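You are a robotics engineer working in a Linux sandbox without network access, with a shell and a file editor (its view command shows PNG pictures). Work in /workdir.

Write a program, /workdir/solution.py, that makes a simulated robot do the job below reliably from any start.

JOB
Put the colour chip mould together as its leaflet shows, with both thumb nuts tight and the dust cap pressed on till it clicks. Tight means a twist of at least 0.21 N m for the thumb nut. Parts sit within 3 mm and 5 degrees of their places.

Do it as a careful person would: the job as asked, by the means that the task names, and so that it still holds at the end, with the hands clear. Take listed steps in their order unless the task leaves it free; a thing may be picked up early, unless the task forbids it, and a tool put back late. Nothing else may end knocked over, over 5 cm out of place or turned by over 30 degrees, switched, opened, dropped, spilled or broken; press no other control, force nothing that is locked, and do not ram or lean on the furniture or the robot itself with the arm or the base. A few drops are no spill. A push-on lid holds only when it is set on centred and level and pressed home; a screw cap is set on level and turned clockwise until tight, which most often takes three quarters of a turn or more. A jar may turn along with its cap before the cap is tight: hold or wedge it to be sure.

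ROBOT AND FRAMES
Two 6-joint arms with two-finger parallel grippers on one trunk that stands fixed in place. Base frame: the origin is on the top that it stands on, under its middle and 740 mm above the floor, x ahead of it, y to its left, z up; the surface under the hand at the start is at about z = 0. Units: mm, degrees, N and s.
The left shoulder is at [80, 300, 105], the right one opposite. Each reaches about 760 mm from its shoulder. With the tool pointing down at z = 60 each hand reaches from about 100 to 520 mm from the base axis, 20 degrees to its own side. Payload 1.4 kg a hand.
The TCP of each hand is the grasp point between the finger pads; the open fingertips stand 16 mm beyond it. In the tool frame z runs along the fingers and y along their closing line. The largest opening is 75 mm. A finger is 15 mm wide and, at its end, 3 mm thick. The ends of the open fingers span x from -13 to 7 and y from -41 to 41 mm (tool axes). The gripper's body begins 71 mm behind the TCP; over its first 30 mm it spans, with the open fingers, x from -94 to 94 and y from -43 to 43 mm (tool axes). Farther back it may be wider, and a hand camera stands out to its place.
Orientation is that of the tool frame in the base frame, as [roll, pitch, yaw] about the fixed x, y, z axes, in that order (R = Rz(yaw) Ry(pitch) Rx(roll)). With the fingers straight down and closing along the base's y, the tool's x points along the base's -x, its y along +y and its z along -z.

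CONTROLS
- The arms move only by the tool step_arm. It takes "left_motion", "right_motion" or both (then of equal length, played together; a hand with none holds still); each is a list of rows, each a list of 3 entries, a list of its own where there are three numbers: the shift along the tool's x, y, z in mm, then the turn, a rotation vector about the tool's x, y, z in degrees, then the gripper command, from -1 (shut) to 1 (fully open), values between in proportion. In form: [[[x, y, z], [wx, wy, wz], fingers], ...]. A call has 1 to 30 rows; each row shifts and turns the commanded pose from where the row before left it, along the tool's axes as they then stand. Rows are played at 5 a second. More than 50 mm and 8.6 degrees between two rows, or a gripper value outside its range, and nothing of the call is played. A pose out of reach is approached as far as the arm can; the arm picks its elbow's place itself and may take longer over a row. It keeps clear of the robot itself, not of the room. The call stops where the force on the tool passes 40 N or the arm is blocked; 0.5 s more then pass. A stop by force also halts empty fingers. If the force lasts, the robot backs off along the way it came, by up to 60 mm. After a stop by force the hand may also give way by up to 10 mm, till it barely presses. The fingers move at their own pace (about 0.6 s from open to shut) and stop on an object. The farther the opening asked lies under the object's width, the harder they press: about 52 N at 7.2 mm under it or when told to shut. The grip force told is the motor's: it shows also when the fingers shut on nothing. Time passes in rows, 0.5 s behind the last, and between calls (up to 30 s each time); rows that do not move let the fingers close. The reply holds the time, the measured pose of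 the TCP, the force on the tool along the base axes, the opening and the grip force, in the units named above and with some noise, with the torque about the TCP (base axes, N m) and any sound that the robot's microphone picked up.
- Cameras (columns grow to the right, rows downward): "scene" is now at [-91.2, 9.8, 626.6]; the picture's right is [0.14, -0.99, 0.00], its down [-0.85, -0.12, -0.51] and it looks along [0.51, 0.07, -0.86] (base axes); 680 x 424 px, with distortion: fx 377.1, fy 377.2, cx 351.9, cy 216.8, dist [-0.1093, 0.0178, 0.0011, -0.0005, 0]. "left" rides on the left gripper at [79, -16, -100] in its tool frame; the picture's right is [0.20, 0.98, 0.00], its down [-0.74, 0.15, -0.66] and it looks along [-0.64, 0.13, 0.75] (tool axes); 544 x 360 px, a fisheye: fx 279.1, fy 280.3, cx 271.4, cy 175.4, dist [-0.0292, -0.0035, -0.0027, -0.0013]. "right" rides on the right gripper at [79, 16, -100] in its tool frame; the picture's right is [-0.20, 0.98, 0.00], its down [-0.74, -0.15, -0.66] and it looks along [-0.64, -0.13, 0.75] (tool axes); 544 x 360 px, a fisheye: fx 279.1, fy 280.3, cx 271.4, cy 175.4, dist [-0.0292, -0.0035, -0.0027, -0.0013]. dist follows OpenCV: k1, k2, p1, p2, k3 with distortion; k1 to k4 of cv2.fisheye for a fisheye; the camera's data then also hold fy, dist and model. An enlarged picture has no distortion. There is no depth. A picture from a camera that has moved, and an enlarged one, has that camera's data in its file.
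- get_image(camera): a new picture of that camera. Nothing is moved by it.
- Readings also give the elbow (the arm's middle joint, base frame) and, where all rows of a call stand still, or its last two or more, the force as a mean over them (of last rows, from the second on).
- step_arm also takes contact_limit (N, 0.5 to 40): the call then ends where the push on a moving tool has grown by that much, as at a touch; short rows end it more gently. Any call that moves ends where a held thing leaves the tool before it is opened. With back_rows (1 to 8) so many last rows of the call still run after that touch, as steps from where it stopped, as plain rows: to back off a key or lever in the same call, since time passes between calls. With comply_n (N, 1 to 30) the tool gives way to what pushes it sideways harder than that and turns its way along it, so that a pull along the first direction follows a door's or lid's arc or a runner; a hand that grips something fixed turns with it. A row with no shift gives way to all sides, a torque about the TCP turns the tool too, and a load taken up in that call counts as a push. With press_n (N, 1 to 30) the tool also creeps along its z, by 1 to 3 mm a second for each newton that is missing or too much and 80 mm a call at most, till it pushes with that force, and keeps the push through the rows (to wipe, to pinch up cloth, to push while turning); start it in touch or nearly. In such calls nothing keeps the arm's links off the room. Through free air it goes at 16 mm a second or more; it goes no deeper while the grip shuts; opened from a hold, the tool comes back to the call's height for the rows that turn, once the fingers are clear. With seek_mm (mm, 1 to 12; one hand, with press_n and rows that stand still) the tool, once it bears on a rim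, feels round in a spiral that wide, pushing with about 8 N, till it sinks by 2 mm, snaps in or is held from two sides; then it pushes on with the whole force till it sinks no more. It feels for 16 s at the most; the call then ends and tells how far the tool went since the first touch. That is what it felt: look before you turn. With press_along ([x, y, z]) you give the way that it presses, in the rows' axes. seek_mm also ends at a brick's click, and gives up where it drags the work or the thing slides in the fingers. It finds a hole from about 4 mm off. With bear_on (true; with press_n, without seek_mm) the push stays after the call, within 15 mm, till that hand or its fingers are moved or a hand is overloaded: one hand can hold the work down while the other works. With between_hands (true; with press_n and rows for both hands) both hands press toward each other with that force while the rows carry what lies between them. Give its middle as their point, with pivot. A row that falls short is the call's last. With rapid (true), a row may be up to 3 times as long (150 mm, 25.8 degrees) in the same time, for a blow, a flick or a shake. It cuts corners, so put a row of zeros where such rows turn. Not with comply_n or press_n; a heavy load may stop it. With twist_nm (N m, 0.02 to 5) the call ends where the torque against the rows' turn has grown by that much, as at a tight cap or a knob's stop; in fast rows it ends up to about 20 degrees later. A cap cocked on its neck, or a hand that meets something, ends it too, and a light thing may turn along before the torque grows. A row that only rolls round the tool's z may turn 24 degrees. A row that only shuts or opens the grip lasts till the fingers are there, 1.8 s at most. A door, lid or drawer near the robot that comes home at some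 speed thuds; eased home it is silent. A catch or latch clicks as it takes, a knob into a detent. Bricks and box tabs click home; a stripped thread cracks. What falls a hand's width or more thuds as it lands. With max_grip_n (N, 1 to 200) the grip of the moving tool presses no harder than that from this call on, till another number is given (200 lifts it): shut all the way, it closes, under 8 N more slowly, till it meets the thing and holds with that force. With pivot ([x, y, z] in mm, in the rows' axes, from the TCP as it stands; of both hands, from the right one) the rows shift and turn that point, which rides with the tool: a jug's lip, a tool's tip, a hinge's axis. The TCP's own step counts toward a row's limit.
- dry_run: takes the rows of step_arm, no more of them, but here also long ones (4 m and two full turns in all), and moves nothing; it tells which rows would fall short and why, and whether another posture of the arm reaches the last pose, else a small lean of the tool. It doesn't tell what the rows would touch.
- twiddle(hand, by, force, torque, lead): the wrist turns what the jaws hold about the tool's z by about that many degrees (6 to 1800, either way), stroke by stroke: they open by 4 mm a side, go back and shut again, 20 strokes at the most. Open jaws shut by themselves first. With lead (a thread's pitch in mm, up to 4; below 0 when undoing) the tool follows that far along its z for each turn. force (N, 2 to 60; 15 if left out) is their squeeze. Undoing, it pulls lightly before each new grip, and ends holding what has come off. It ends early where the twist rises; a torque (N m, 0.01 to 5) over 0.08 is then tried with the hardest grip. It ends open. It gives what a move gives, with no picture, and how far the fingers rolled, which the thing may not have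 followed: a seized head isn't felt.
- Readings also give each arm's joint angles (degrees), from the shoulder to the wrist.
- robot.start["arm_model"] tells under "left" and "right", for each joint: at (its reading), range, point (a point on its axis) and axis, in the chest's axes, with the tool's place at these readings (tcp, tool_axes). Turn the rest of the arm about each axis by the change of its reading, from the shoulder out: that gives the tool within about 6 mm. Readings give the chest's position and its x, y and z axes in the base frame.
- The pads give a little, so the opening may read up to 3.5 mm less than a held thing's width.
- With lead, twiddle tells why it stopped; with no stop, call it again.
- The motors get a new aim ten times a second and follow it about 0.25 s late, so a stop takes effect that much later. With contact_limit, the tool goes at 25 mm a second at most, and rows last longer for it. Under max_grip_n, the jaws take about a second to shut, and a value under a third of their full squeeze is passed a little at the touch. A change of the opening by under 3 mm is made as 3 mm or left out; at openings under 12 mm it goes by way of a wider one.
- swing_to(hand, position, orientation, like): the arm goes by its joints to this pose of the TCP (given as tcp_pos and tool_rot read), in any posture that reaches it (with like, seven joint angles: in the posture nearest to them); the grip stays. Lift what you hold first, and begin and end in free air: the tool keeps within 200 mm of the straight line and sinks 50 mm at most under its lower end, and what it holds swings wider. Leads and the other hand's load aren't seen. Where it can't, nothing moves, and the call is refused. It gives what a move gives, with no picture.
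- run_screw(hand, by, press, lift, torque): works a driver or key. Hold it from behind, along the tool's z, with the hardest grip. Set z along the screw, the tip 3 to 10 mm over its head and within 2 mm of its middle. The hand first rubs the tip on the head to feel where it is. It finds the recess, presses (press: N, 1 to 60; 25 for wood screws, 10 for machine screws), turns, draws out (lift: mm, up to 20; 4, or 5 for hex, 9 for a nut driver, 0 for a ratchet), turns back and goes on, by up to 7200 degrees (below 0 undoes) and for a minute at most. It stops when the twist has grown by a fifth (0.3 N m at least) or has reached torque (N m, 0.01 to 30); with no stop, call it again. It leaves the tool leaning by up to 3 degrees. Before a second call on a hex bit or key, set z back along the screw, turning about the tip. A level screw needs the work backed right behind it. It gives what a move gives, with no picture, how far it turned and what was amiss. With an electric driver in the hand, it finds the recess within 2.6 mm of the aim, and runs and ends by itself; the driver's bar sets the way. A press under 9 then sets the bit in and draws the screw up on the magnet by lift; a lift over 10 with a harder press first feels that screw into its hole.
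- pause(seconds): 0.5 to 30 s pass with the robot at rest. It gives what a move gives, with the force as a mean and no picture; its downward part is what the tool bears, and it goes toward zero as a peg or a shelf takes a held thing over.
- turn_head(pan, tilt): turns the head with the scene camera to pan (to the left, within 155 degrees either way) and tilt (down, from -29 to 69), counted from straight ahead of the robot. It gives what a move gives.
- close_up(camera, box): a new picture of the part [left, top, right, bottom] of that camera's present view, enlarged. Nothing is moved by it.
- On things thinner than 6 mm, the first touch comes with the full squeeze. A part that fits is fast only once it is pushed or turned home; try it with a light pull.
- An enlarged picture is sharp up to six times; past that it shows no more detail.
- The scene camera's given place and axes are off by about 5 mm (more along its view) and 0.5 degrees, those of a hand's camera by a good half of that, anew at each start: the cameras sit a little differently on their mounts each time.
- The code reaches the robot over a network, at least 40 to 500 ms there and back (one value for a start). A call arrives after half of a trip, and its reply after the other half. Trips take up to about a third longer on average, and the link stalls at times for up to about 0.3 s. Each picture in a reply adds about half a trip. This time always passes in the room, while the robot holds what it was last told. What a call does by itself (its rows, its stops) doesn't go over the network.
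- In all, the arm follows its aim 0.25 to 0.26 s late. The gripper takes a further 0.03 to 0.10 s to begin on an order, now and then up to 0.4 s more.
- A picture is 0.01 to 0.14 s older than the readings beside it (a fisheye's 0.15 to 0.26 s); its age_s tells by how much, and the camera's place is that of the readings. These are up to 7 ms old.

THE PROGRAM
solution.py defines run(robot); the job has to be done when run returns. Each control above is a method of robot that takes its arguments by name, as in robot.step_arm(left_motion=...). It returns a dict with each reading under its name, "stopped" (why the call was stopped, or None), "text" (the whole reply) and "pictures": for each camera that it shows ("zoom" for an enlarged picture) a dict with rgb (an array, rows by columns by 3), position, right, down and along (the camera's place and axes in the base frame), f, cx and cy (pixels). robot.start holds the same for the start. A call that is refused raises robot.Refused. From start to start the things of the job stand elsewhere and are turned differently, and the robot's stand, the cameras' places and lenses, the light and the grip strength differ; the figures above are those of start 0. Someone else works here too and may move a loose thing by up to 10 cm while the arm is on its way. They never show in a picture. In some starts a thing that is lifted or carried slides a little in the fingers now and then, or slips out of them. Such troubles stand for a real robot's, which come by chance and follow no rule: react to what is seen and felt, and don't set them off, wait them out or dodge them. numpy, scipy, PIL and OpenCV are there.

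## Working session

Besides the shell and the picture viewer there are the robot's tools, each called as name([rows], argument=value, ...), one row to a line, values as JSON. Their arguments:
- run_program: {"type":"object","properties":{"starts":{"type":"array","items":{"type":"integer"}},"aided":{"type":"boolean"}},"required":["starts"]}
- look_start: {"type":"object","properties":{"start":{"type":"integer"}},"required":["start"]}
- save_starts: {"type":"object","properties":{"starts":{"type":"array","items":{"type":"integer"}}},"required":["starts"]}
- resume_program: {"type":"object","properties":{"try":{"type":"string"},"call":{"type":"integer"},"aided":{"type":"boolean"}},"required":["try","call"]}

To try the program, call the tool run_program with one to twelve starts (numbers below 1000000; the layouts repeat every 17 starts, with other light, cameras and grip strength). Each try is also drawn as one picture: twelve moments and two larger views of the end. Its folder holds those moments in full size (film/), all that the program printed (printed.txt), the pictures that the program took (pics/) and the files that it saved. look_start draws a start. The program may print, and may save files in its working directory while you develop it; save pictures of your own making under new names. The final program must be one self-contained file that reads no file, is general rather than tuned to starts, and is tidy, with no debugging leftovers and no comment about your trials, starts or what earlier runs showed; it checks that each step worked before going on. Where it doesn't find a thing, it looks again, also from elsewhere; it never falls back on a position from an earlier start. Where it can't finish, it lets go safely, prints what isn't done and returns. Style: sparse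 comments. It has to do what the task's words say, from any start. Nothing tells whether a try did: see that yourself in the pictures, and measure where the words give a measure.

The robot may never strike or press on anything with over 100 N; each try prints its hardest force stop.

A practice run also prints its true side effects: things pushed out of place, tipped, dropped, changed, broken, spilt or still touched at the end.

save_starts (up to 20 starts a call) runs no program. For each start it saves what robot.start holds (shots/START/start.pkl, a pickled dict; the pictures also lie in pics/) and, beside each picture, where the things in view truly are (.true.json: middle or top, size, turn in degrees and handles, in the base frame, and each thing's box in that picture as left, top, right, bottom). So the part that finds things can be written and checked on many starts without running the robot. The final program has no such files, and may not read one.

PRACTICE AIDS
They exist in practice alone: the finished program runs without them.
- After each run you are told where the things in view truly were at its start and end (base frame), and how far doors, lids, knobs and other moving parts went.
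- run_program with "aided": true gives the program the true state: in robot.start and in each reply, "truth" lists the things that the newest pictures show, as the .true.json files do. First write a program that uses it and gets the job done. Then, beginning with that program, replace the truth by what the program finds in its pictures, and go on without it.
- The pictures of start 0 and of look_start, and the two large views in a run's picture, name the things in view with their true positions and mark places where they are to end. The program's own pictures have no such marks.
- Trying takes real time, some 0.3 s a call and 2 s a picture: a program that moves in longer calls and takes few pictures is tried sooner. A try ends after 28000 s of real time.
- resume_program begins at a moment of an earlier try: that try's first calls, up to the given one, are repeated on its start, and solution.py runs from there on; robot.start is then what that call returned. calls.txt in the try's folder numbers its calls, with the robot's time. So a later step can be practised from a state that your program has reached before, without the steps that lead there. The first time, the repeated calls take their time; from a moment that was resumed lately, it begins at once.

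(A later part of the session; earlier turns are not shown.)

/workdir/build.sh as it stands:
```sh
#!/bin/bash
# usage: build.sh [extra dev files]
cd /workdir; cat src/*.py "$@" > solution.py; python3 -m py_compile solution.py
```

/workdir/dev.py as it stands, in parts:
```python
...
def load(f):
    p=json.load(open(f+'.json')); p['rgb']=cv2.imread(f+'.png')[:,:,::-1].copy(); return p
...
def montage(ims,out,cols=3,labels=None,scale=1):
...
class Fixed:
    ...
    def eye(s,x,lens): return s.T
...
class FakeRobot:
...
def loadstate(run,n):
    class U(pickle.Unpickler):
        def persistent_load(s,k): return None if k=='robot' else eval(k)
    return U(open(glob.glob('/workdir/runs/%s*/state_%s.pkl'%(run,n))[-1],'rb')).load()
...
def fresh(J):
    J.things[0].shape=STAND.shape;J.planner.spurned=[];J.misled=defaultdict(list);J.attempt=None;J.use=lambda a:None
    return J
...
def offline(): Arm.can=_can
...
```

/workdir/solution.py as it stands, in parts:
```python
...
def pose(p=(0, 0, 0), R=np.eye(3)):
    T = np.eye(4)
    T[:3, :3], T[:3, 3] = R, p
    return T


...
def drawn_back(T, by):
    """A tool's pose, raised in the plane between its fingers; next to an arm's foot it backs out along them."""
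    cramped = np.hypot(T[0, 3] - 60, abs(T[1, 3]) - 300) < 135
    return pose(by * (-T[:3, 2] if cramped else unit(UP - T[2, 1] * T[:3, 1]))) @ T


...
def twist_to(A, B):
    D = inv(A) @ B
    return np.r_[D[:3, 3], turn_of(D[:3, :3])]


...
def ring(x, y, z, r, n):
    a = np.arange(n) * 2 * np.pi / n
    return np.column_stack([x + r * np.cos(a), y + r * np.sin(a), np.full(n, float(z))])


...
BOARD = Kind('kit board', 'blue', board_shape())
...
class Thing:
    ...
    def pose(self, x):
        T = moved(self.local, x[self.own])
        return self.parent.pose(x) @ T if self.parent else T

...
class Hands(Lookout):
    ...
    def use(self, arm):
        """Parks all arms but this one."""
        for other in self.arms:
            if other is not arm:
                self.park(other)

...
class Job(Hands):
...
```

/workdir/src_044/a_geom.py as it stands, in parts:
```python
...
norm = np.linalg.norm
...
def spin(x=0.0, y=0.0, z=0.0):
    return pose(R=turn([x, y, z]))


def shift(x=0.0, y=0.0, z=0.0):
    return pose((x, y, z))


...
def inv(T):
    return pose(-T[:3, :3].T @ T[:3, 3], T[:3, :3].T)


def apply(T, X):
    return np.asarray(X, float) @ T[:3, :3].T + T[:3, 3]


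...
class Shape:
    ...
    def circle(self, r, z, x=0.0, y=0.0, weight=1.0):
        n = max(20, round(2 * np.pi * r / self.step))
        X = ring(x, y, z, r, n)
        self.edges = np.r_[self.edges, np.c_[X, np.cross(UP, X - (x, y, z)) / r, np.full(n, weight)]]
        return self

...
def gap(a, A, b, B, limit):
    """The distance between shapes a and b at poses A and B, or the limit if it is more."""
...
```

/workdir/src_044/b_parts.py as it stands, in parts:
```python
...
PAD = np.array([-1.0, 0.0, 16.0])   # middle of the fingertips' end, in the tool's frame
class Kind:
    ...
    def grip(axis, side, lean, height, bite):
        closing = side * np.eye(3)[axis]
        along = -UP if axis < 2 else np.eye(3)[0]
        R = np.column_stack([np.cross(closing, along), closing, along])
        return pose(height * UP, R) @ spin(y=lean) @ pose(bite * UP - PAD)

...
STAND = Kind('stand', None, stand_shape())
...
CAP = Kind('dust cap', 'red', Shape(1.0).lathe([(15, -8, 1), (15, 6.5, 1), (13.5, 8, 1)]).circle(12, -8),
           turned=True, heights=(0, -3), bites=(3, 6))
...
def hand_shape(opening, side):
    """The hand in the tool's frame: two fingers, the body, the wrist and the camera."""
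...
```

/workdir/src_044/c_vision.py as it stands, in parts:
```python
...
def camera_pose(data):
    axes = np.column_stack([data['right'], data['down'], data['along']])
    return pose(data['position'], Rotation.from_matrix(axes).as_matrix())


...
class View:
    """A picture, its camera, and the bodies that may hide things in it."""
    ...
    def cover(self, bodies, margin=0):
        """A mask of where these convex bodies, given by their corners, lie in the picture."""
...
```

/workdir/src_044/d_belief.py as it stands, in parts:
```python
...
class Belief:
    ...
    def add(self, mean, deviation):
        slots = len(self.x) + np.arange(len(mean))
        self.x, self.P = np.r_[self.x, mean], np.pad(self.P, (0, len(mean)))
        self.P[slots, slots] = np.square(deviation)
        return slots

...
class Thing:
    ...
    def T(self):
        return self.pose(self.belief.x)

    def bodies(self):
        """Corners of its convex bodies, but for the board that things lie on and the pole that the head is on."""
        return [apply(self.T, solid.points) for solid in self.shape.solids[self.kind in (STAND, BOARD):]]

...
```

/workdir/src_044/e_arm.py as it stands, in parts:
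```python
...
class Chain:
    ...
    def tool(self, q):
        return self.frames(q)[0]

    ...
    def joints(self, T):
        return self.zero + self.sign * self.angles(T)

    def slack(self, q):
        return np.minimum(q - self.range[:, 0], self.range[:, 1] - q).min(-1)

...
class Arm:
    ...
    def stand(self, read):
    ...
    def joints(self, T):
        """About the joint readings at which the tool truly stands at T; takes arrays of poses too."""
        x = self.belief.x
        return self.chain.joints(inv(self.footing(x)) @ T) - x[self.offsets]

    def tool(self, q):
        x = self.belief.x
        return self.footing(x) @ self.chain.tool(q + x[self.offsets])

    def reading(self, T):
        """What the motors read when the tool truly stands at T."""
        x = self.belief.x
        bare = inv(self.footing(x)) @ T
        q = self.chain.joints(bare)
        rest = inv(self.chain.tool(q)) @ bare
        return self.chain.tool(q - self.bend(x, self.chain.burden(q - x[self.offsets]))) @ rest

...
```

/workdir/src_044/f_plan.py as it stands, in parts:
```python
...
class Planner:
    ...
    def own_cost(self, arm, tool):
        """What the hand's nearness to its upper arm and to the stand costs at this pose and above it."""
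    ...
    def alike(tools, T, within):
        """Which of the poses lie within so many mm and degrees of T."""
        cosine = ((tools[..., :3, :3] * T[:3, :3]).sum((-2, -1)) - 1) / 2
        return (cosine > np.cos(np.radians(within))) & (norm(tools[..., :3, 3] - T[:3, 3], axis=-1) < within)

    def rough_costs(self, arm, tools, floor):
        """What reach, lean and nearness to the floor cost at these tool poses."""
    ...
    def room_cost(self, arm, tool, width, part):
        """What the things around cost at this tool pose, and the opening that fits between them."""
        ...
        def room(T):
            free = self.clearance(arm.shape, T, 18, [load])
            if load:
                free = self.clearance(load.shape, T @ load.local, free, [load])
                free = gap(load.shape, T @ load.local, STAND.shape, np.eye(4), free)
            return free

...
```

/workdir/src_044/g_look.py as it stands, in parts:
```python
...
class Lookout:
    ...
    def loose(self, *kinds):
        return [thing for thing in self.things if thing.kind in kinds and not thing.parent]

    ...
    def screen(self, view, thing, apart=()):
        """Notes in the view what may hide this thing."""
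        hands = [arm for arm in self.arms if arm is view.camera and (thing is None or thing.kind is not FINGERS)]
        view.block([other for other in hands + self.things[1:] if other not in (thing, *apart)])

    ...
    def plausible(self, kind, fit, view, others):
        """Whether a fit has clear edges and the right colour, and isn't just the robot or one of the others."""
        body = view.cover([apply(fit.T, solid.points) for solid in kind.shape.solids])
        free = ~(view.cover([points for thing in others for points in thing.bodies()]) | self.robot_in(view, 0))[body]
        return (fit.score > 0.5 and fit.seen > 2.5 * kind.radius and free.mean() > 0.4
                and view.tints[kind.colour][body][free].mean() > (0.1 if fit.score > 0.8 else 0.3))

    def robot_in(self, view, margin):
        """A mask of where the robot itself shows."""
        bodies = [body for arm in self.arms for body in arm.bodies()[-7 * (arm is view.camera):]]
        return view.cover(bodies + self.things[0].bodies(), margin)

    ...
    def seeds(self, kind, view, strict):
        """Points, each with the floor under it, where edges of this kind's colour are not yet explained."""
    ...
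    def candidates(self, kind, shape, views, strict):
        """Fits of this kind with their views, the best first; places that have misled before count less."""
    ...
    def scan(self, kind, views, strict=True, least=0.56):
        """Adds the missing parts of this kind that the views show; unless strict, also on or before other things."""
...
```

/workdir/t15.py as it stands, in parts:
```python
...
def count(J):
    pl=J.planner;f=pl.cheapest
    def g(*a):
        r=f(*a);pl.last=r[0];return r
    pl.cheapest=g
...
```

```bash
cd /workdir && : > z_state.py && cat > t32.py <<'EOF'
from dev import *
run='044_start241'
ns=sorted(int(re.findall(r'state_(\d+)',f)[0]) for f in glob.glob(f'runs/{run}/state_*'))
ims=[]
for n in sys.argv[1:]:
    J=fresh(loadstate(run,ns[-2]))
    J.things=[t for t in J.things if t.kind is not CAP]
    pic=load(f'runs/045_start258/pics/{n}_zoom')
    C=camera_pose(pic);arm=J.arms[1];arm.stand(C@inv(arm.seat));J.belief.x[arm.lens_slots]=0
    J.arms[0].stand(shift(60,300)@spin(z=40)@shift(330,0,190)@spin(y=160))
    view=View(pic,arm);J.screen(view,None)
    print(n,'eye',view.eye[:3,3],'seeds',[(p.round(),l) for p,l in J.seeds(CAP,view,True)])
    for fit,v in J.candidates(CAP,CAP.shape,[view],True): print('   cand',fit.T[:3,3],fit.score,fit.seen,J.plausible(CAP,fit,view,[]))
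    J.scan(CAP,[view],True,.6);print('   found',[p.T[:3,3] for p in J.loose(CAP)])
    im=view.rgb.copy();m=J.robot_in(view,0);im[m]=im[m]*.6+(0,90,0)
    m=view.cover([b for t in J.room() for b in t.bodies()]);im[m]=im[m]*.6+(0,0,90)
    ims.append(im)
montage(ims,'v/a.png',3,scale=.6)
EOF
python3 t32.py 1343 1498 1989 1773 2243 2409
```

```text
1343 eye [ 140.  -352.3  187. ] seeds [(array([ 119., -347.,   10.]), 0.0)]
   cand [ 112.96 -353.15    6.02] 0.9001864917311262 181.79859130915628 True
   found [array([ 115.21, -352.85,    7.9 ])]
1498 eye [ 118.9 -400.5  195.4] seeds [(array([ 110., -358.,   10.]), 0.0)]
   cand [ 103.85 -360.16    3.29] 0.7723027960464062 224.99908432340413 True
   found [array([ 103.71, -360.04,    7.84])]
1989 eye [ 105.6 -373.4  182.8] seeds [(array([ 106., -357.,   10.]), 0.0)]
   cand [  95.95 -361.3     4.41] 0.9741235691075086 198.77964694822526 True
   found [array([  96.61, -361.18,    7.84])]
1773 eye [ 119.2 -402.   195.7] seeds [(array([ 109., -360.,   10.]), 0.0)]
   cand [ 103.82 -360.53    3.06] 0.7709227943862932 225.2274240037571 True
   found [array([ 103.65, -360.32,    7.83])]
2243 eye [ 106.3 -374.   183.2] seeds [(array([ 106., -357.,   10.]), 0.0)]
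   cand [  96.04 -361.19    3.97] 0.9742636760944117 201.0006022306982 True
   found [array([  96.72, -361.26,    7.83])]
2409 eye [  39.3 -400.   192.6] seeds [(array([ 110., -364.,   10.]), 0.0)]
   cand [ 104.29 -360.35    6.35] 0.7611489713415817 229.96593060830924 True
   found [array([ 103.56, -359.43,    7.92])]
```

```bash
cd /workdir && cat > t33.py <<'EOF'
from dev import *
run='044_start241'
ns=sorted(int(re.findall(r'state_(\d+)',f)[0]) for f in glob.glob(f'runs/{run}/state_*'))
J=fresh(loadstate(run,ns[-2]));offline()
J.things=[t for t in J.things if t.kind is not CAP]
for a in J.arms: J.belief.x[a.lens_slots]=0
print(J.arms[1].chain.range, J.arms[1].chain.zero,J.arms[1].chain.links,J.arms[1].chain.point[:2])
P=J.add(CAP,shift(114,-353,8),1,1)
tools=(P.T@CAP.alike[:,None]@CAP.grips).reshape(-1,4,4)
tools=tools[(tools[:,2,2]<-0.3)&(np.abs(tools[:,2,1])<.14)]
for arm in J.arms:
    c=J.planner.rough_costs(arm,tools,0)
    print(arm.name,np.isfinite(c).sum())
    L=[]
    for i in np.flatnonzero(np.isfinite(c)):
        T=tools[i];own=J.planner.own_cost(arm,T);rc=J.planner.room_cost(arm,T,30,P)
        L.append((c[i]+rc[0],own,c[i],T))
    L.sort(key=lambda l:(l[1],l[0]))
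    print(' finite',sum(np.isfinite(l[0]) for l in L))
    seen=[]
    for l in L:
        T=l[3]
        if np.isfinite(l[0]) and not any(J.planner.alike(T,S,12) for S in seen):
            seen.append(T);print('  tot %.1f own %.1f rough %.1f'%l[:3],T[:3,3].round(),'z',T[:3,2],'x',T[:3,0],arm.joints(T).round())
        if len(seen)>14: break
EOF
python3 t33.py
```

```text
[[-148.    173.  ]
 [ -88.    118.  ]
 [  35.72  175.  ]
 [ -88.     88.  ]
 [   2.    178.  ]
 [-118.    118.  ]] [ -0.     0.03  13.72 -13.74  90.    -0.  ] [264.05 252.26  73.95] [[  60.  -300.    64.2]
 [  80.  -299.8  105.1]]
left 0
 finite 0
right 204
 finite 63
  tot 21.8 own 16.5 rough 5.2 [ 112. -360.   19.] z [ 0.16  0.59 -0.79] x [0.21 0.77 0.61] [-85.   9. 141.  66.  78.  16.]
  tot 28.0 own 20.7 rough 7.4 [ 111. -358.   17.] z [ 0.3   0.53 -0.79] x [0.4  0.69 0.61] [-95.   6. 145.  64.  75.  20.]
  tot 25.1 own 21.7 rough 3.4 [ 114. -357.   20.] z [ 0.    0.38 -0.92] x [0.   0.92 0.38] [-71.  -7. 145.  64.  83.  17.]
  tot 28.4 own 23.0 rough 5.4 [ 114. -360.   19.] z [ 0.    0.61 -0.79] x [0.   0.79 0.61] [-75.  11. 138.  67.  81.  12.]
  tot 31.4 own 25.2 rough 6.2 [ 113. -357.   17.] z [ 0.1   0.37 -0.92] x [0.24 0.89 0.38] [-81.  -9. 147.  63.  81.  23.]
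  tot 35.6 own 30.5 rough 5.1 [ 109. -358.   19.] z [ 0.43  0.43 -0.79] x [0.56 0.56 0.61] [-107.    2.  148.   64.   73.   23.]
  tot 37.3 own 31.8 rough 5.5 [ 116. -360.   19.] z [-0.16  0.59 -0.79] x [-0.21  0.77  0.61] [-65.  13. 136.  68.  84.   8.]
  tot 36.4 own 33.7 rough 2.7 [ 115. -355.   21.] z [-0.07  0.25 -0.97] x [-0.25  0.93  0.26] [-61. -14. 146.  63.  86.  14.]
  tot 37.9 own 34.4 rough 3.4 [ 114. -354.   18.] z [ 0.    0.13 -0.99] x [0.   0.99 0.13] [-66. -26. 151.  62.  87.  24.]
  tot 38.2 own 35.4 rough 2.8 [ 114. -352.   18.] z [ 0.  0. -1.] x [-0.26  0.97  0.  ] [-55. -34. 153.  61.  90.  20.]
  tot 42.6 own 35.5 rough 4.2 [ 119. -350.   20.] z [-0.43 -0.25 -0.87] x [-0.75 -0.43  0.5 ] [  4.  -3. 147.  64. 103. -23.]
  tot 40.0 own 36.5 rough 3.5 [ 112. -357.   20.] z [ 0.19  0.33 -0.92] x [0.46 0.8  0.38] [-90. -13. 149.  64.  79.  28.]
  tot 45.4 own 38.8 rough 6.5 [ 117. -350.   17.] z [-0.35 -0.35 -0.87] x [-0.61 -0.61  0.5 ] [ 14.  -7. 151.  63. 105. -27.]
  tot 48.5 own 43.3 rough 5.2 [ 108. -357.   19.] z [ 0.53  0.3  -0.79] x [0.69 0.4  0.61] [-119.   -2.  152.   63.   72.   25.]
  tot 48.7 own 44.1 rough 4.6 [ 116. -352.   18.] z [-0.22 -0.13 -0.97] x [-0.84 -0.48  0.26] [ -4. -22. 152.  63.  98. -33.]
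```

```bash
cd /workdir && cp solution.py sol_045.py && cat > z_exp.py <<'EOF'


def run(robot):
    np.set_printoptions(suppress=True,linewidth=200,precision=2)
    J=Job(robot);arm=J.arms[1]
    J.board=J.add(BOARD,shift(315,15),0,0)
    J.use(None)
    def ask(legs,*poses):
        way = sum(legs, [])[::-1]
        aims = [arm.aim, *map(arm.reading, [*way[::len(way) // (30 - len(poses)) + 1][::-1], *poses])]
        rows = [[*twist_to(a, b).reshape(2, 3).tolist(), arm.fingers] for a, b in zip(aims, aims[1:])]
        return len(rows),robot.dry_run(right_motion=rows)['text']
    out=[]
    for spot in ((114,-353),(105,-360),(135,-300),(120,-250),(130,-370),(150,-330)):
        P=J.add(CAP,shift(*spot,8),1,1)
        tools=(P.T@CAP.alike[:,None]@CAP.grips).reshape(-1,4,4)
        tools=tools[(tools[:,2,2]<-0.3)&(np.abs(tools[:,2,1])<.14)]
        c=J.planner.rough_costs(arm,tools,0)
        L=sorted([(J.planner.own_cost(arm,tools[i]),i) for i in np.flatnonzero(np.isfinite(c))]);seen=[]
        print('SPOT',spot)
        for own,i in L:
            T=tools[i]
            if np.isfinite(own) and not any(J.planner.alike(T,S,6) for S in seen):
                seen.append(T)
                legs=J.planner.legs(arm,drawn_back(T,45),12,25)
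                a=ask(legs);b=ask(legs,T);d=ask(legs,*[pose(p)@T for p in ring(0,0,-2,4,4)])
                print(' own %.1f'%own,T[:3,3].round(),T[:3,2],arm.joints(T).round(),['short' in x[1] for x in (a,b,d)],*([d[0],d[1][:420].replace('\n',' ')] if len(seen)==1 else []))
            if len(seen)>5: break
        J.things.remove(P)
EOF
./build.sh z_exp.py
```

```text
(no output)
```

run_program(starts=[258], aided=true)

```text
start 258: the program ran to its end; ended at 29 s after 116 calls; force stops 0; side effects: none; picture: runs/046_start258/film.png
truly, at the start (base frame, mm): mould bolster middle [146.0, 131.0, 40.0], turned -87.0 degrees; cavity insert middle [256.0, 157.0, 21.0], turned 105.0 degrees; guide pin middle [447.0, 168.0, 29.0], turned 105.0 degrees; core pin middle [448.0, 246.0, 23.0], turned -121.0 degrees; cavity insert middle [154.0, 288.0, 19.0], turned -31.0 degrees; guide pin middle [451.0, 139.0, 29.0], turned -62.0 degrees; core pin middle [486.0, -138.0, 12.0], turned -46.0 degrees; runner block middle [335.0, 312.0, 21.0], turned -177.0 degrees; top plate middle [390.0, -5.0, 23.0], turned -90.0 degrees; sprue bush middle [384.0, -264.0, 25.0], turned -136.0 degrees; locating ring middle [321.0, -260.0, 14.0], turned -174.0 degrees; dust cap middle [157.0, -280.0, 13.0], turned 10.0 degrees; thumb nut middle [461.0, -230.0, 17.0], turned 57.0 degrees; thumb nut middle [231.0, -268.0, 17.0], turned -32.0 degrees; orange t-shirt middle [353.0, 464.0, 32.0], its own corners (two of the hem, then the upper outer ends) [[393.0, 417.0, 2.0], [353.0, 481.0, 1.0], [372.0, 575.0, 7.0], [422.0, 495.0, 13.0]], the middle of its top edge [374.0, 584.0, 4.0], 19% lying open; folded orange t-shirt middle [281.0, -428.0, 31.0],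 turned -89.0 degrees
truly, at the end (base frame, mm): mould bolster middle [146.0, 131.0, 40.0], turned -87.0 degrees; cavity insert middle [256.0, 157.0, 21.0], turned 105.0 degrees; guide pin middle [447.0, 168.0, 29.0], turned 105.0 degrees; core pin middle [448.0, 246.0, 23.0], turned -121.0 degrees; cavity insert middle [154.0, 288.0, 19.0], turned -31.0 degrees; guide pin middle [451.0, 139.0, 29.0], turned -62.0 degrees; core pin middle [486.0, -138.0, 12.0], turned -46.0 degrees; runner block middle [335.0, 312.0, 21.0], turned -177.0 degrees; top plate middle [390.0, -5.0, 23.0], turned -90.0 degrees; sprue bush middle [384.0, -264.0, 25.0], turned -136.0 degrees; locating ring middle [321.0, -260.0, 14.0], turned -174.0 degrees; dust cap middle [157.0, -280.0, 13.0], turned 10.0 degrees; thumb nut middle [461.0, -230.0, 17.0], turned 57.0 degrees; thumb nut middle [231.0, -268.0, 17.0], turned -32.0 degrees; orange t-shirt middle [353.0, 464.0, 32.0], its own corners (two of the hem, then the upper outer ends) [[393.0, 417.0, 2.0], [353.0, 481.0, 1.0], [372.0, 575.0, 7.0], [422.0, 495.0, 13.0]], the middle of its top edge [374.0, 584.0, 4.0], 19% lying open; folded orange t-shirt middle [281.0, -428.0, 31.0], turned -89.0 degrees
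2.  64.  82.  14.] [False, False, False]
 own 23.7 [ 140. -305.   19.] [-0.43  0.43 -0.79] [-30.  11. 138.  67.  81.  12.] [False, False, False]
SPOT (120, -250)
 own 16.3 [ 125. -251.   20.] [-0.48  0.13 -0.87] [  5.   1. 143.  65.  80.  18.] [False, False, False] 20 every row is in reach
 own 17.4 [ 127. -252.   19.] [-0.59  0.16 -0.79] [  4.  10. 139.  66.  79.  15.] [False, False, False]
 own 17.5 [ 125. -253.   17.] [-0.53  0.3  -0.79] [ -6.   7. 143.  64.  76.  19.] [False, False, True]
 own 19.9 [ 124. -251.   17.] [-0.37  0.1  -0.92] [  8.  -8. 146.  63.  82.  21.] [False, False, False]
 own 22.4 [ 124. -252.   17.] [-0.43  0.25 -0.87] [ -4.  -2. 146.  63.  77.  23.] [False, True, True]
 own 24.4 [ 124. -250.   20.] [-0.38  0.   -0.92] [ 17.  -6. 144.  64.  84.  15.] [False, False, False]
SPOT (130, -370)
 own 9.1 [ 128. -377.   19.] [ 0.16  0.59 -0.79] [-81.  12. 137.  66.  76.  19.] [True, True, True] 19 right hand would fall short: row 14, 15, 16, 17, 18, 19 (row 14: the arm would meet the robot's body; short by 11.0 mm and 3.0 degrees; no clear posture reaches the last pose from here)
 own 9.7 [ 129. -375.   20.] [ 0.13  0.48 -0.87] [-79.   3. 140.  64.  77.  23.] [True, True, True]
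 own 11.7 [ 126. -376.   19.] [ 0.3   0.53 -0.79] [-90.   8. 141.  64.  73.  24.] [True, True, True]
 own 12.1 [ 130. -377.   19.] [ 0.    0.61 -0.79] [-72.  15. 133.  68.  79.  15.] [True, True, True]
 own 12.2 [ 130. -374.   20.] [ 0.    0.38 -0.92] [-69.  -2. 140.  63.  82.  20.] [True, True, True]
 own 12.4 [ 130. -376.   20.] [ 0.    0.5  -0.87] [-70.   6. 137.  65.  80.  17.] [True, True, True]
SPOT (150, -330)
 own 9.4 [ 152. -337.   19.] [-0.16  0.59 -0.79] [-53.  12. 137.  67.  77.  18.] [False, True, True] 28 right hand would fall short: row 26, 27 (row 26: the arm would meet the robot's body; short by 5.0 mm and 0.0 degrees; no clear posture reaches the last pose from here; it does with the tool turned by [-3.0, 11.0, 9.0] degrees about the base axes)
 own 9.7 [ 151. -335.   20.] [-0.13  0.48 -0.87] [-51.   4. 140.  64.  78.  21.] [False, True, True]
 own 11.5 [ 150. -337.   19.] [ 0.    0.61 -0.79] [-63.   9. 141.  65.  74.  22.] [False, True, True]
 own 13.8 [ 151. -334.   17.] [-0.1   0.37 -0.92] [-49.  -5. 143.  62.  80.  24.] [False, True, True]
 own 15.3 [ 154. -336.   19.] [-0.3   0.53 -0.79] [-44.  15. 133.  68.  80.  13.] [False, False, False]
 own 16.0 [ 152. -334.   20.] [-0.19  0.33 -0.92] [-41.  -2. 141.  63.  83.  18.] [False, False, False]
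```

```bash
cd /workdir && cut -c1-330 runs/046_start258/printed.txt | head -22
```

```text
SPOT (114, -353)
 own 16.5 [ 112. -360.   19.] [ 0.16  0.59 -0.79] [-85.   9. 141.  66.  78.  16.] [True, True, True] 19 right hand would fall short: row 14, 15, 16, 17, 18, 19 (row 14: the arm would meet the robot's body; short by 35.0 mm and 9.0 degrees; no clear posture reaches the last pose from here)
 own 19.0 [ 113. -357.   17.] [ 0.13  0.48 -0.87] [-83.  -0. 145.  64.  79.  19.] [True, True, True]
 own 20.8 [ 111. -358.   17.] [ 0.3   0.53 -0.79] [-95.   6. 145.  64.  75.  20.] [True, True, True]
 own 21.7 [ 114. -357.   20.] [ 0.    0.38 -0.92] [-71.  -7. 145.  64.  83.  17.] [True, True, True]
 own 22.5 [ 114. -357.   17.] [ 0.    0.5  -0.87] [-73.   2. 142.  64.  82.  15.] [True, True, True]
 own 23.0 [ 114. -360.   19.] [ 0.    0.61 -0.79] [-75.  11. 138.  67.  81.  12.] [True, True, True]
SPOT (105, -360)
 own 17.3 [ 102. -365.   17.] [ 0.3   0.53 -0.79] [-98.   8. 143.  65.  77.  18.] [True, True, True] 21 right hand would fall short: row 15, 16, 17, 18, 19, 20, 21 (row 15: the arm would meet the robot's body; short by 6.0 mm and 1.0 degrees; no clear posture reaches the last pose from here)
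 own 19.2 [ 104. -365.   20.] [ 0.13  0.48 -0.87] [-86.   1. 143.  65.  81.  16.] [True, True, True]
 own 19.7 [ 104. -364.   17.] [ 0.1   0.37 -0.92] [-84.  -8. 146.  63.  82.  19.] [True, True, True]
 own 20.2 [ 103. -367.   19.] [ 0.16  0.59 -0.79] [-88.  10. 139.  67.  80.  14.] [True, True, True]
 own 22.2 [ 103. -364.   17.] [ 0.25  0.43 -0.87] [-96.  -2. 146.  63.  78.  21.] [True, True, True]
 own 24.1 [ 101. -364.   17.] [ 0.43  0.43 -0.79] [-109.    4.  147.   63.   75.   21.] [True, True, True]
SPOT (135, -300)
 own 17.0 [ 139. -306.   19.] [-0.3   0.53 -0.79] [-40.   9. 141.  66.  78.  16.] [False, True, True] 29 right hand would fall short: row 27, 28 (row 27: the arm would meet the robot's body; short by 3.0 mm and 0.0 degrees; no clear posture reaches the last pose from here; it does with the tool turned by [-6.0, 10.0, 9.0] degree
 own 19.1 [ 137. -304.   17.] [-0.25  0.43 -0.87] [-38.  -0. 145.  64.  79.  19.] [False, True, True]
 own 20.7 [ 136. -305.   17.] [-0.16  0.59 -0.79] [-51.   6. 145.  64.  76.  20.] [False, True, True]
 own 22.4 [ 138. -303.   20.] [-0.27  0.27 -0.92] [-27.  -7. 145.  64.  83.  17.] [False, False, False]
 own 23.1 [ 138. -303.   17.] [-0.35  0.35 -0.87] [-28.   2. 142.  64.  82.  14.] [False, False, False]
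 own 23.7 [ 140. -305.   19.] [-0.43  0.43 -0.79] [-30.  11. 138.  67.  81.  12.] [False, False, False]
SPOT (120, -250)
```

```bash
cd /workdir && cat > z_exp.py <<'EOF'


def run(robot):
    import re,pickle
    J=Job(robot);arm=J.arms[1]
    J.board=J.add(BOARD,shift(315,15),0,0)
    J.use(None)
    rng=np.random.default_rng(1);out=[]
    while len(out)<1100:
        a,r=np.radians(rng.uniform(-110,60)),rng.uniform(55,130)
        tip=np.array([60+r*np.cos(a),-300+r*np.sin(a),rng.uniform(3,25)])
        R=spin(z=rng.uniform(0,360))@spin(y=180-rng.uniform(0,65))@spin(z=rng.uniform(0,360))
        T=pose(tip)@R@pose(-PAD)
        q=arm.joints(T);hand=hand_shape(10,-1)
        if arm.chain.slack(q)<3 or apply(T,hand.points)[:,2].min()<1 or gap(hand,T,STAND.shape,np.eye(4),5)<3 or J.planner.own_cost(arm,T)>45: continue
        if norm(twist_to(arm.tool(q),T))>2: continue
        far=q-(0,12,np.clip(q[2]-100,0,40),0,0,0);q0=arm.joints(arm.T)
        qs=[*np.linspace(q0,far,11)[1:],*np.linspace(far,q,21)[1:]]
        aims=[arm.aim,*[arm.reading(arm.tool(x)) for x in qs]]
        rows=[[*twist_to(a,b).reshape(2,3).tolist(),arm.fingers] for a,b in zip(aims,aims[1:])]
        out.append((T,qs,robot.dry_run(right_motion=rows)['text']))
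    pickle.dump(out,open('dry.pkl','wb'))
EOF
./build.sh z_exp.py
```

```text
(no output)
```

run_program(starts=[258], aided=true)

```text
start 258: the program ran to its end; ended at 161 s after 1108 calls; force stops 0; side effects: none; picture: runs/047_start258/film.png
truly, at the start (base frame, mm): mould bolster middle [146.0, 131.0, 40.0], turned -87.0 degrees; cavity insert middle [256.0, 157.0, 21.0], turned 105.0 degrees; guide pin middle [447.0, 168.0, 29.0], turned 105.0 degrees; core pin middle [448.0, 246.0, 23.0], turned -121.0 degrees; cavity insert middle [154.0, 288.0, 19.0], turned -31.0 degrees; guide pin middle [451.0, 139.0, 29.0], turned -62.0 degrees; core pin middle [486.0, -138.0, 12.0], turned -46.0 degrees; runner block middle [335.0, 312.0, 21.0], turned -177.0 degrees; top plate middle [390.0, -5.0, 23.0], turned -90.0 degrees; sprue bush middle [384.0, -264.0, 25.0], turned -136.0 degrees; locating ring middle [321.0, -260.0, 14.0], turned -174.0 degrees; dust cap middle [157.0, -280.0, 13.0], turned 10.0 degrees; thumb nut middle [461.0, -230.0, 17.0], turned 57.0 degrees; thumb nut middle [231.0, -268.0, 17.0], turned -32.0 degrees; orange t-shirt middle [353.0, 464.0, 32.0], its own corners (two of the hem, then the upper outer ends) [[393.0, 417.0, 2.0], [353.0, 481.0, 1.0], [372.0, 575.0, 7.0], [422.0, 495.0, 13.0]], the middle of its top edge [374.0, 584.0, 4.0], 19% lying open; folded orange t-shirt middle [281.0, -428.0, 31.0], turned -89.0 degrees
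truly, at the end (base frame, mm): mould bolster middle [146.0, 131.0, 40.0], turned -87.0 degrees; cavity insert middle [256.0, 157.0, 21.0], turned 105.0 degrees; guide pin middle [447.0, 168.0, 29.0], turned 105.0 degrees; core pin middle [448.0, 246.0, 23.0], turned -121.0 degrees; cavity insert middle [154.0, 288.0, 19.0], turned -31.0 degrees; guide pin middle [451.0, 139.0, 29.0], turned -62.0 degrees; core pin middle [486.0, -138.0, 12.0], turned -46.0 degrees; runner block middle [335.0, 312.0, 21.0], turned -177.0 degrees; top plate middle [390.0, -5.0, 23.0], turned -90.0 degrees; sprue bush middle [384.0, -264.0, 25.0], turned -136.0 degrees; locating ring middle [321.0, -260.0, 14.0], turned -174.0 degrees; dust cap middle [157.0, -280.0, 13.0], turned 10.0 degrees; thumb nut middle [461.0, -230.0, 17.0], turned 57.0 degrees; thumb nut middle [231.0, -268.0, 17.0], turned -32.0 degrees; orange t-shirt middle [353.0, 464.0, 32.0], its own corners (two of the hem, then the upper outer ends) [[393.0, 417.0, 2.0], [353.0, 481.0, 1.0], [372.0, 575.0, 7.0], [422.0, 495.0, 13.0]], the middle of its top edge [374.0, 584.0, 4.0], 19% lying open; folded orange t-shirt middle [281.0, -428.0, 31.0], turned -89.0 degrees
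```

```bash
cd /workdir && cat > t34.py <<'EOF'
from dev import *
import matplotlib; matplotlib.use('Agg'); import matplotlib.pyplot as plt
from collections import Counter
D=pickle.load(open('runs/047_start258/dry.pkl','rb'))
J=Job(FakeRobot(0));arm=J.arms[1]
why=Counter();rows=[]
for T,qs,t in D:
    m=re.search(r'\(row (\d+): ([^;]*);',t)
    why[m and m[2]]+=1
    k=int(m[1]) if m else 31
    rows.append((k,T,qs))
print(why);print(Counter(r[0] for r in rows))
fig,ax=plt.subplots(1,3,figsize=(17,6))
for k,T,qs in rows:
    tip=apply(T,PAD);q=qs[-1]
    ax[0].plot(tip[1],tip[0],'g.' if k==31 else 'r.',ms=6)
    if k<31:
        F=arm.tool(qs[k-1]);ax[1].plot(qs[k-1][0],qs[k-1][2],'r.');p=apply(F,PAD);ax[2].plot(p[1],p[2],'r.')
    else: ax[1].plot(q[0],q[2],'g.');ax[2].plot(tip[1],tip[2],'g.')
ax[0].plot(-353,114,'ko');ax[0].set_aspect(1);ax[1].set_xlabel('q0');ax[1].set_ylabel('elbow');ax[2].set_xlabel('tip y');ax[2].set_ylabel('tip z')
plt.tight_layout();plt.savefig('v/a.png',dpi=80)
EOF
python3 t34.py
```

```text
Traceback (most recent call last):
  File "/workdir/t34.py", line 2, in <module>
    import matplotlib; matplotlib.use('Agg'); import matplotlib.pyplot as plt
    ^^^^^^^^^^^^^^^^^
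ModuleNotFoundError: No module named 'matplotlib'
```

View /workdir/v/a.png

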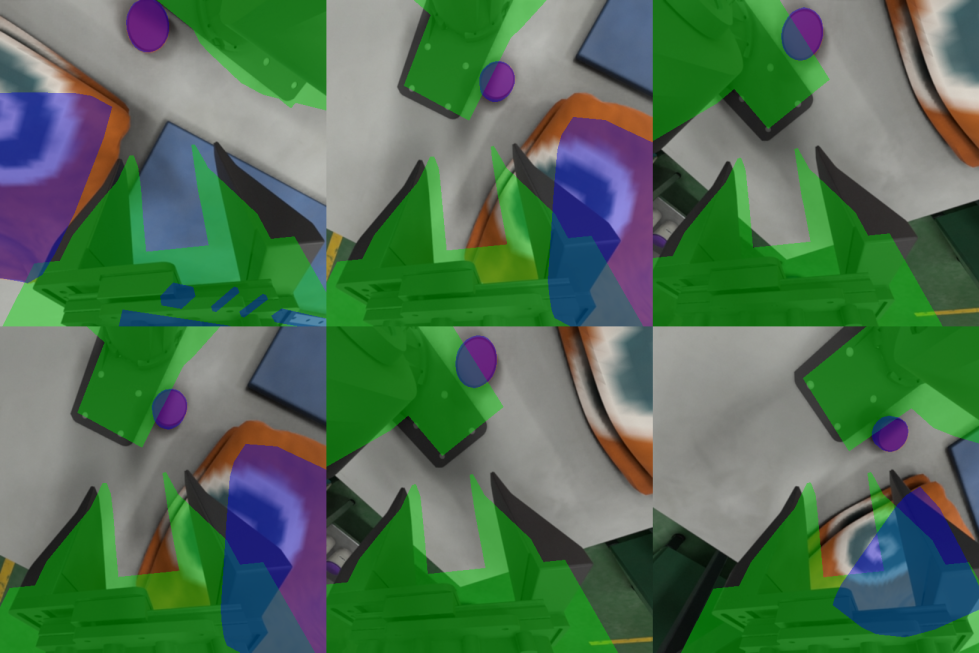

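```bash
cd /workdir && cat > t34.py <<'EOF'
from dev import *
from collections import Counter
D=pickle.load(open('runs/047_start258/dry.pkl','rb'))
J=Job(FakeRobot(0));arm=J.arms[1]
why=Counter();rows=[]
for T,qs,t in D:
    m=re.search(r'\(row (\d+): ([^;]*);',t)
    why[m and m[2]]+=1
    k=int(m[1]) if m else 31
    rows.append((k,T,qs))
print(why);print(sorted(Counter(r[0] for r in rows).items()))
im=np.full((450,1350,3),255,np.uint8)
def dot(p,u,v,c,r=2): cv2.circle(im,(int(450*p+u),int(v)),r,c,-1)
G,R=(0,150,0),(0,0,255)
for k,T,qs in rows:
    tip=apply(T,PAD);q=qs[min(k,30)-1];c=G if k==31 else R;p=apply(arm.tool(q),PAD)
    dot(0,225-1.6*(tip[1]+300),340-1.6*(tip[0]-60),c)
    dot(1,225-1.6*q[0],450-5*(q[2]-90),c)
    dot(2,150-1.2*(p[1]+300),440-2.5*p[2],c)
dot(0,225+1.6*53,340-1.6*54,(0,0,0),5);dot(0,225,340,(255,0,0),5)
cv2.imwrite('v/a.png',im)
EOF
python3 t34.py
```

```text
Counter({"the arm would meet the robot's body": 659, None: 441})
[(10, 3), (22, 1), (24, 13), (25, 29), (26, 41), (27, 91), (28, 161), (29, 176), (30, 144), (31, 441)]
```

View /workdir/v/a.png

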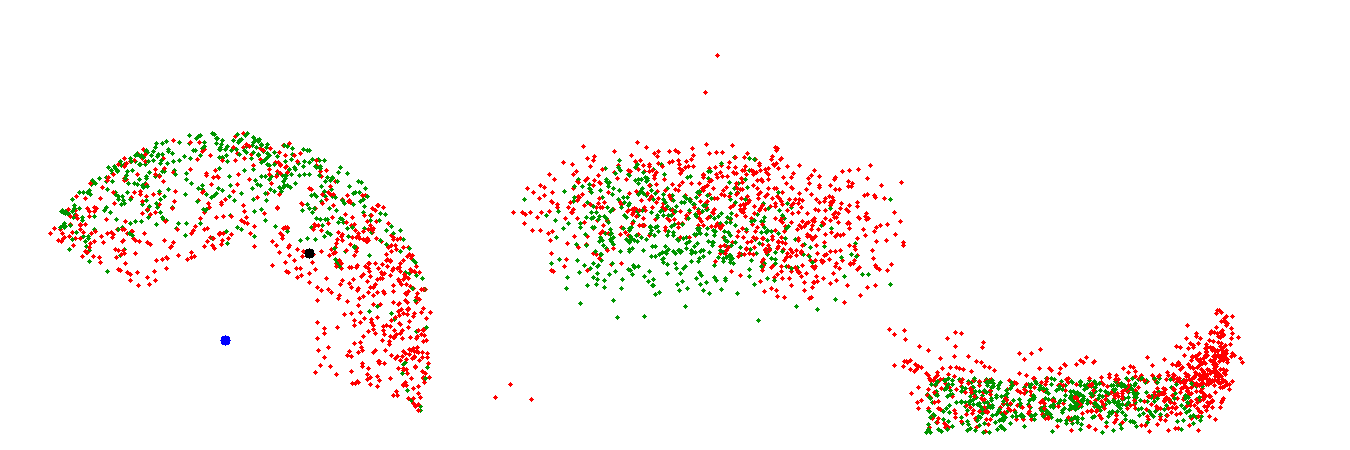

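```bash
cd /workdir && cat > t35.py <<'EOF'
from dev import *
from scipy.optimize import minimize
D=pickle.load(open('runs/047_start258/dry.pkl','rb'))
J=Job(FakeRobot(0));arm=J.arms[1]
X=[];Y=[];Q=[]
for T,qs,t in D:
    m=re.search(r'\(row (\d+): ([^;]*);',t)
    k=int(m[1]) if m else 31
    tip=apply(T,PAD)
    if k==31 and norm(tip[:2]-(114,-353))<30: print(tip.round(),'z',T[:3,2],'x',T[:3,0],qs[-1].round(),'own %.0f'%J.planner.own_cost(arm,T))
    if k<20: continue
    if k<31: X.append(arm.tool(qs[k-1]));Y.append(1);Q.append(qs[k-1])
    X.append(arm.tool(qs[k-2]));Y.append(0);Q.append(qs[k-2])
X=np.array(X);Y=np.array(Y)
pickle.dump((X,Y,np.array(Q)),open('dryxy.pkl','wb'))
def seg(a,b,P):
    t=np.clip((P-a)@(b-a)/((b-a)@(b-a)),0,1);return norm(P-a-t[...,None]*(b-a),axis=-1)
s=np.linspace(0,1,12)[:,None]
def box(P,c,h): return norm(np.maximum(np.abs(P-c)-h,0),axis=-1)
def model(p):
    out=[]
    for a,b,r in ((p[0:3],p[3:6],p[6]),(p[7:10],p[10:13],p[13])):
        P=np.einsum('nij,kj->nki',X[:,:3,:3],a+s*(b-a))+X[:,None,:3,3]
        out+=[box(P,np.array([p[14],-300+p[15],0]),np.array([p[16],p[17],p[18]])).min(1)-r, seg(np.array([60,-300,0.]),np.array([60,-300,p[19]]),P).min(1)-r-p[20]]
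    return np.array(out)
def loss(p): return np.log1p(np.exp(np.clip(model(p).min(0)*(2*Y-1)/2,-30,30))).mean()
p=np.array([0,0,0,-30,0,-60,35, -80,0,-90,60,0,-100,55, 60,0,36,100,3, 100,45.])
r=minimize(loss,p,method='Powell',options=dict(maxfev=9000));p=r.x;m=model(p)
print(r.fun,p.round(),((m.min(0)<0)==Y).mean(),np.bincount(m.argmin(0)[Y==1]))
EOF
python3 t35.py
```

```text
[ 132. -361.   11.] z [-0.69  0.07 -0.72] x [ 0.29  0.94 -0.18] [-32.  11. 132.  78. 108.  86.] own 4
[ 141. -348.   16.] z [-0.4   0.68 -0.61] x [ 0.89  0.46 -0.06] [-59.  19. 130.  83.  89.  95.] own 4
[ 126. -366.   19.] z [ 0.1   0.66 -0.74] x [-0.99  0.07 -0.07] [-65.   7. 133.  76.  68. -69.] own 7
[ 130. -354.   19.] z [-0.44  0.31 -0.84] x [-0.88  0.02  0.47] [-31.   8. 133.  72.  87. -26.] own 30
[ 133. -374.   24.] z [-0.46 -0.17 -0.87] x [-0.83 -0.26  0.49] [ -9.  -0. 138.  69. 104. -24.] own 22
[ 117. -368.   20.] z [ 0.15  0.61 -0.78] x [-0.98 -0.   -0.2 ] [-68.   0. 136.  77.  68. -79.] own 13
[ 118. -381.   24.] z [-0.47  0.22 -0.85] x [ 0.85  0.37 -0.38] [-51.  -9. 137.  80. 104. 113.] own 12
[ 135. -360.    7.] z [-0.42  0.34 -0.84] x [-0.7   0.47  0.53] [-38.  12. 131.  68.  89.  -3.] own 30
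[ 127. -364.   20.] z [-0.04  0.86 -0.52] x [-0.98  0.06  0.18] [-62.  29. 124.  84.  69. -65.] own 3
[ 142. -353.   20.] z [-0.42  0.63 -0.66] x [ 0.86  0.5  -0.07] [-57.  16. 130.  84.  91.  95.] own 4
[ 140. -355.   24.] z [-0.26  0.5  -0.82] x [-0.95  0.03  0.32] [-41.   8. 130.  74.  78. -38.] own 16
[ 134. -371.   23.] z [ 0.01  0.45 -0.89] x [-0.99  0.1   0.04] [-54.  -5. 136.  71.  74. -51.] own 10
[ 136. -372.   17.] z [-0.52 -0.39 -0.76] x [-0.56 -0.51  0.65] [  6.   9. 140.  68. 109. -28.] own 13
[ 106. -371.   15.] z [ 0.05  0.52 -0.85] x [-0.98  0.18  0.05] [-65.  -2. 138.  72.  75. -58.] own 13
[ 118. -381.    7.] z [-0.38  0.42 -0.82] x [-0.53  0.63  0.57] [-51.  16. 129.  70.  92.  -1.] own 25
[ 115. -375.   16.] z [-0.13  0.66 -0.74] x [-0.9   0.23  0.38] [-60.  17. 128.  76.  78. -43.] own 10
[ 106. -371.   18.] z [ 0.46  0.6  -0.65] x [-0.74  0.66  0.09] [-91.  13. 135.  76.  64. -58.] own 15
[ 125. -362.   17.] z [-0.58 -0.59 -0.56] x [-0.71  0.7   0.  ] [  4.  16. 137.  75. 123.  64.] own 10
[ 136. -373.   19.] z [-0.1   0.53 -0.84] x [-0.97  0.16  0.21] [-53.   6. 131.  72.  76. -44.] own 10
[ 128. -339.   14.] z [-0.82 -0.11 -0.57] x [-0.09  0.99 -0.07] [-16.  21. 130.  82. 109.  81.] own 6
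[ 142. -356.   22.] z [-0.67  0.29 -0.68] x [-0.23 -0.96 -0.18] [ -18.   14.  129.   85.   86. -101.] own 4
[ 130. -377.   25.] z [ 0.31  0.7  -0.64] x [-0.9  -0.01 -0.44] [-76.   9. 132.  83.  62. -98.] own 5
[ 109. -370.   17.] z [ 0.1   0.65 -0.76] x [-0.99  0.14 -0.02] [-69.   7. 134.  76.  71. -68.] own 10
[ 124. -377.   25.] z [-0.03  0.67 -0.74] x [-0.93  0.25  0.27] [-63.  15. 127.  78.  73. -48.] own 7
[ 123. -351.   11.] z [-0.43  0.64 -0.63] x [ 0.9   0.29 -0.32] [-60.  14. 134.  83.  93. 112.] own 9
[ 123. -356.   14.] z [-0.28  0.48 -0.84] x [-0.9   0.17  0.4 ] [-45.   8. 134.  71.  82. -31.] own 28
[ 122. -347.    7.] z [-0.12  0.73 -0.67] x [-0.99 -0.09  0.08] [-54.  16. 133.  75.  71. -66.] own 7
[ 136. -357.   14.] z [-0.6  -0.37 -0.71] x [-0.24  0.93 -0.27] [ -9.   5. 136.  76. 117.  82.] own 10
[ 136. -363.   21.] z [-0.7  -0.43 -0.56] x [-0.64  0.72  0.25] [ -4.  23. 130.  78. 118.  51.] own 5
[ 110. -369.    8.] z [ 0.05  0.55 -0.83] x [-0.89  0.41  0.22] [-67.   5. 137.  69.  75. -43.] own 19
[ 131. -332.   15.] z [-0.53 -0.56 -0.64] x [-0.65  0.75 -0.11] [ 11.  11. 137.  77. 117.  74.] own 13
[ 135. -364.   25.] z [-0.52  0.03 -0.85] x [ 0.49  0.83 -0.27] [-35.  -7. 136.  78. 106.  94.] own 9
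0.379789470461552 [ -3.  39.   9.  -2. -38.   7.  46. -22.  25. -73. -28. -24. -73.  95.  59.  -1.   6.  72.  40. 101.  16.] 0.849971477467199 [392  35  71 158]
```

```bash
cd /workdir && cat > z_exp.py <<'EOF'


def run(robot):
    import re,pickle
    J=Job(robot);arm=J.arms[1]
    J.board=J.add(BOARD,shift(315,15),0,0)
    J.use(None)
    rng=np.random.default_rng(1);poses=[]
    while len(poses)<150:
        a,r=np.radians(rng.uniform(-110,60)),rng.uniform(55,130)
        tip=np.array([60+r*np.cos(a),-300+r*np.sin(a),rng.uniform(3,25)])
        R=spin(z=rng.uniform(0,360))@spin(y=180-rng.uniform(0,65))@spin(z=rng.uniform(0,360))
        T=pose(tip)@R@pose(-PAD)
        q=arm.joints(T);hand=hand_shape(10,-1)
        if arm.chain.slack(q)<3 or apply(T,hand.points)[:,2].min()<1 or gap(hand,T,STAND.shape,np.eye(4),5)<3 or J.planner.own_cost(arm,T)>45: continue
        if norm(twist_to(arm.tool(q),T))>2: continue
        poses.append(q)
    for real,asked in ((75,1),(75,-1),(0,-1),(0,1)):
        arm.grip(real);ks=[]
        for q in poses:
            far=q-(0,12,np.clip(q[2]-100,0,40),0,0,0);q0=arm.joints(arm.T)
            qs=[*np.linspace(q0,far,11)[1:],*np.linspace(far,q,21)[1:]]
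            aims=[arm.aim,*[arm.reading(arm.tool(x)) for x in qs]]
            rows=[[*twist_to(a,b).reshape(2,3).tolist(),asked] for a,b in zip(aims,aims[1:])]
            m=re.search(r'\(row (\d+): ',robot.dry_run(right_motion=rows)['text'])
            ks.append(int(m[1]) if m else 31)
        print(real,asked,ks.count(31),ks[:40])
EOF
./build.sh z_exp.py
```

```text
(no output)
```

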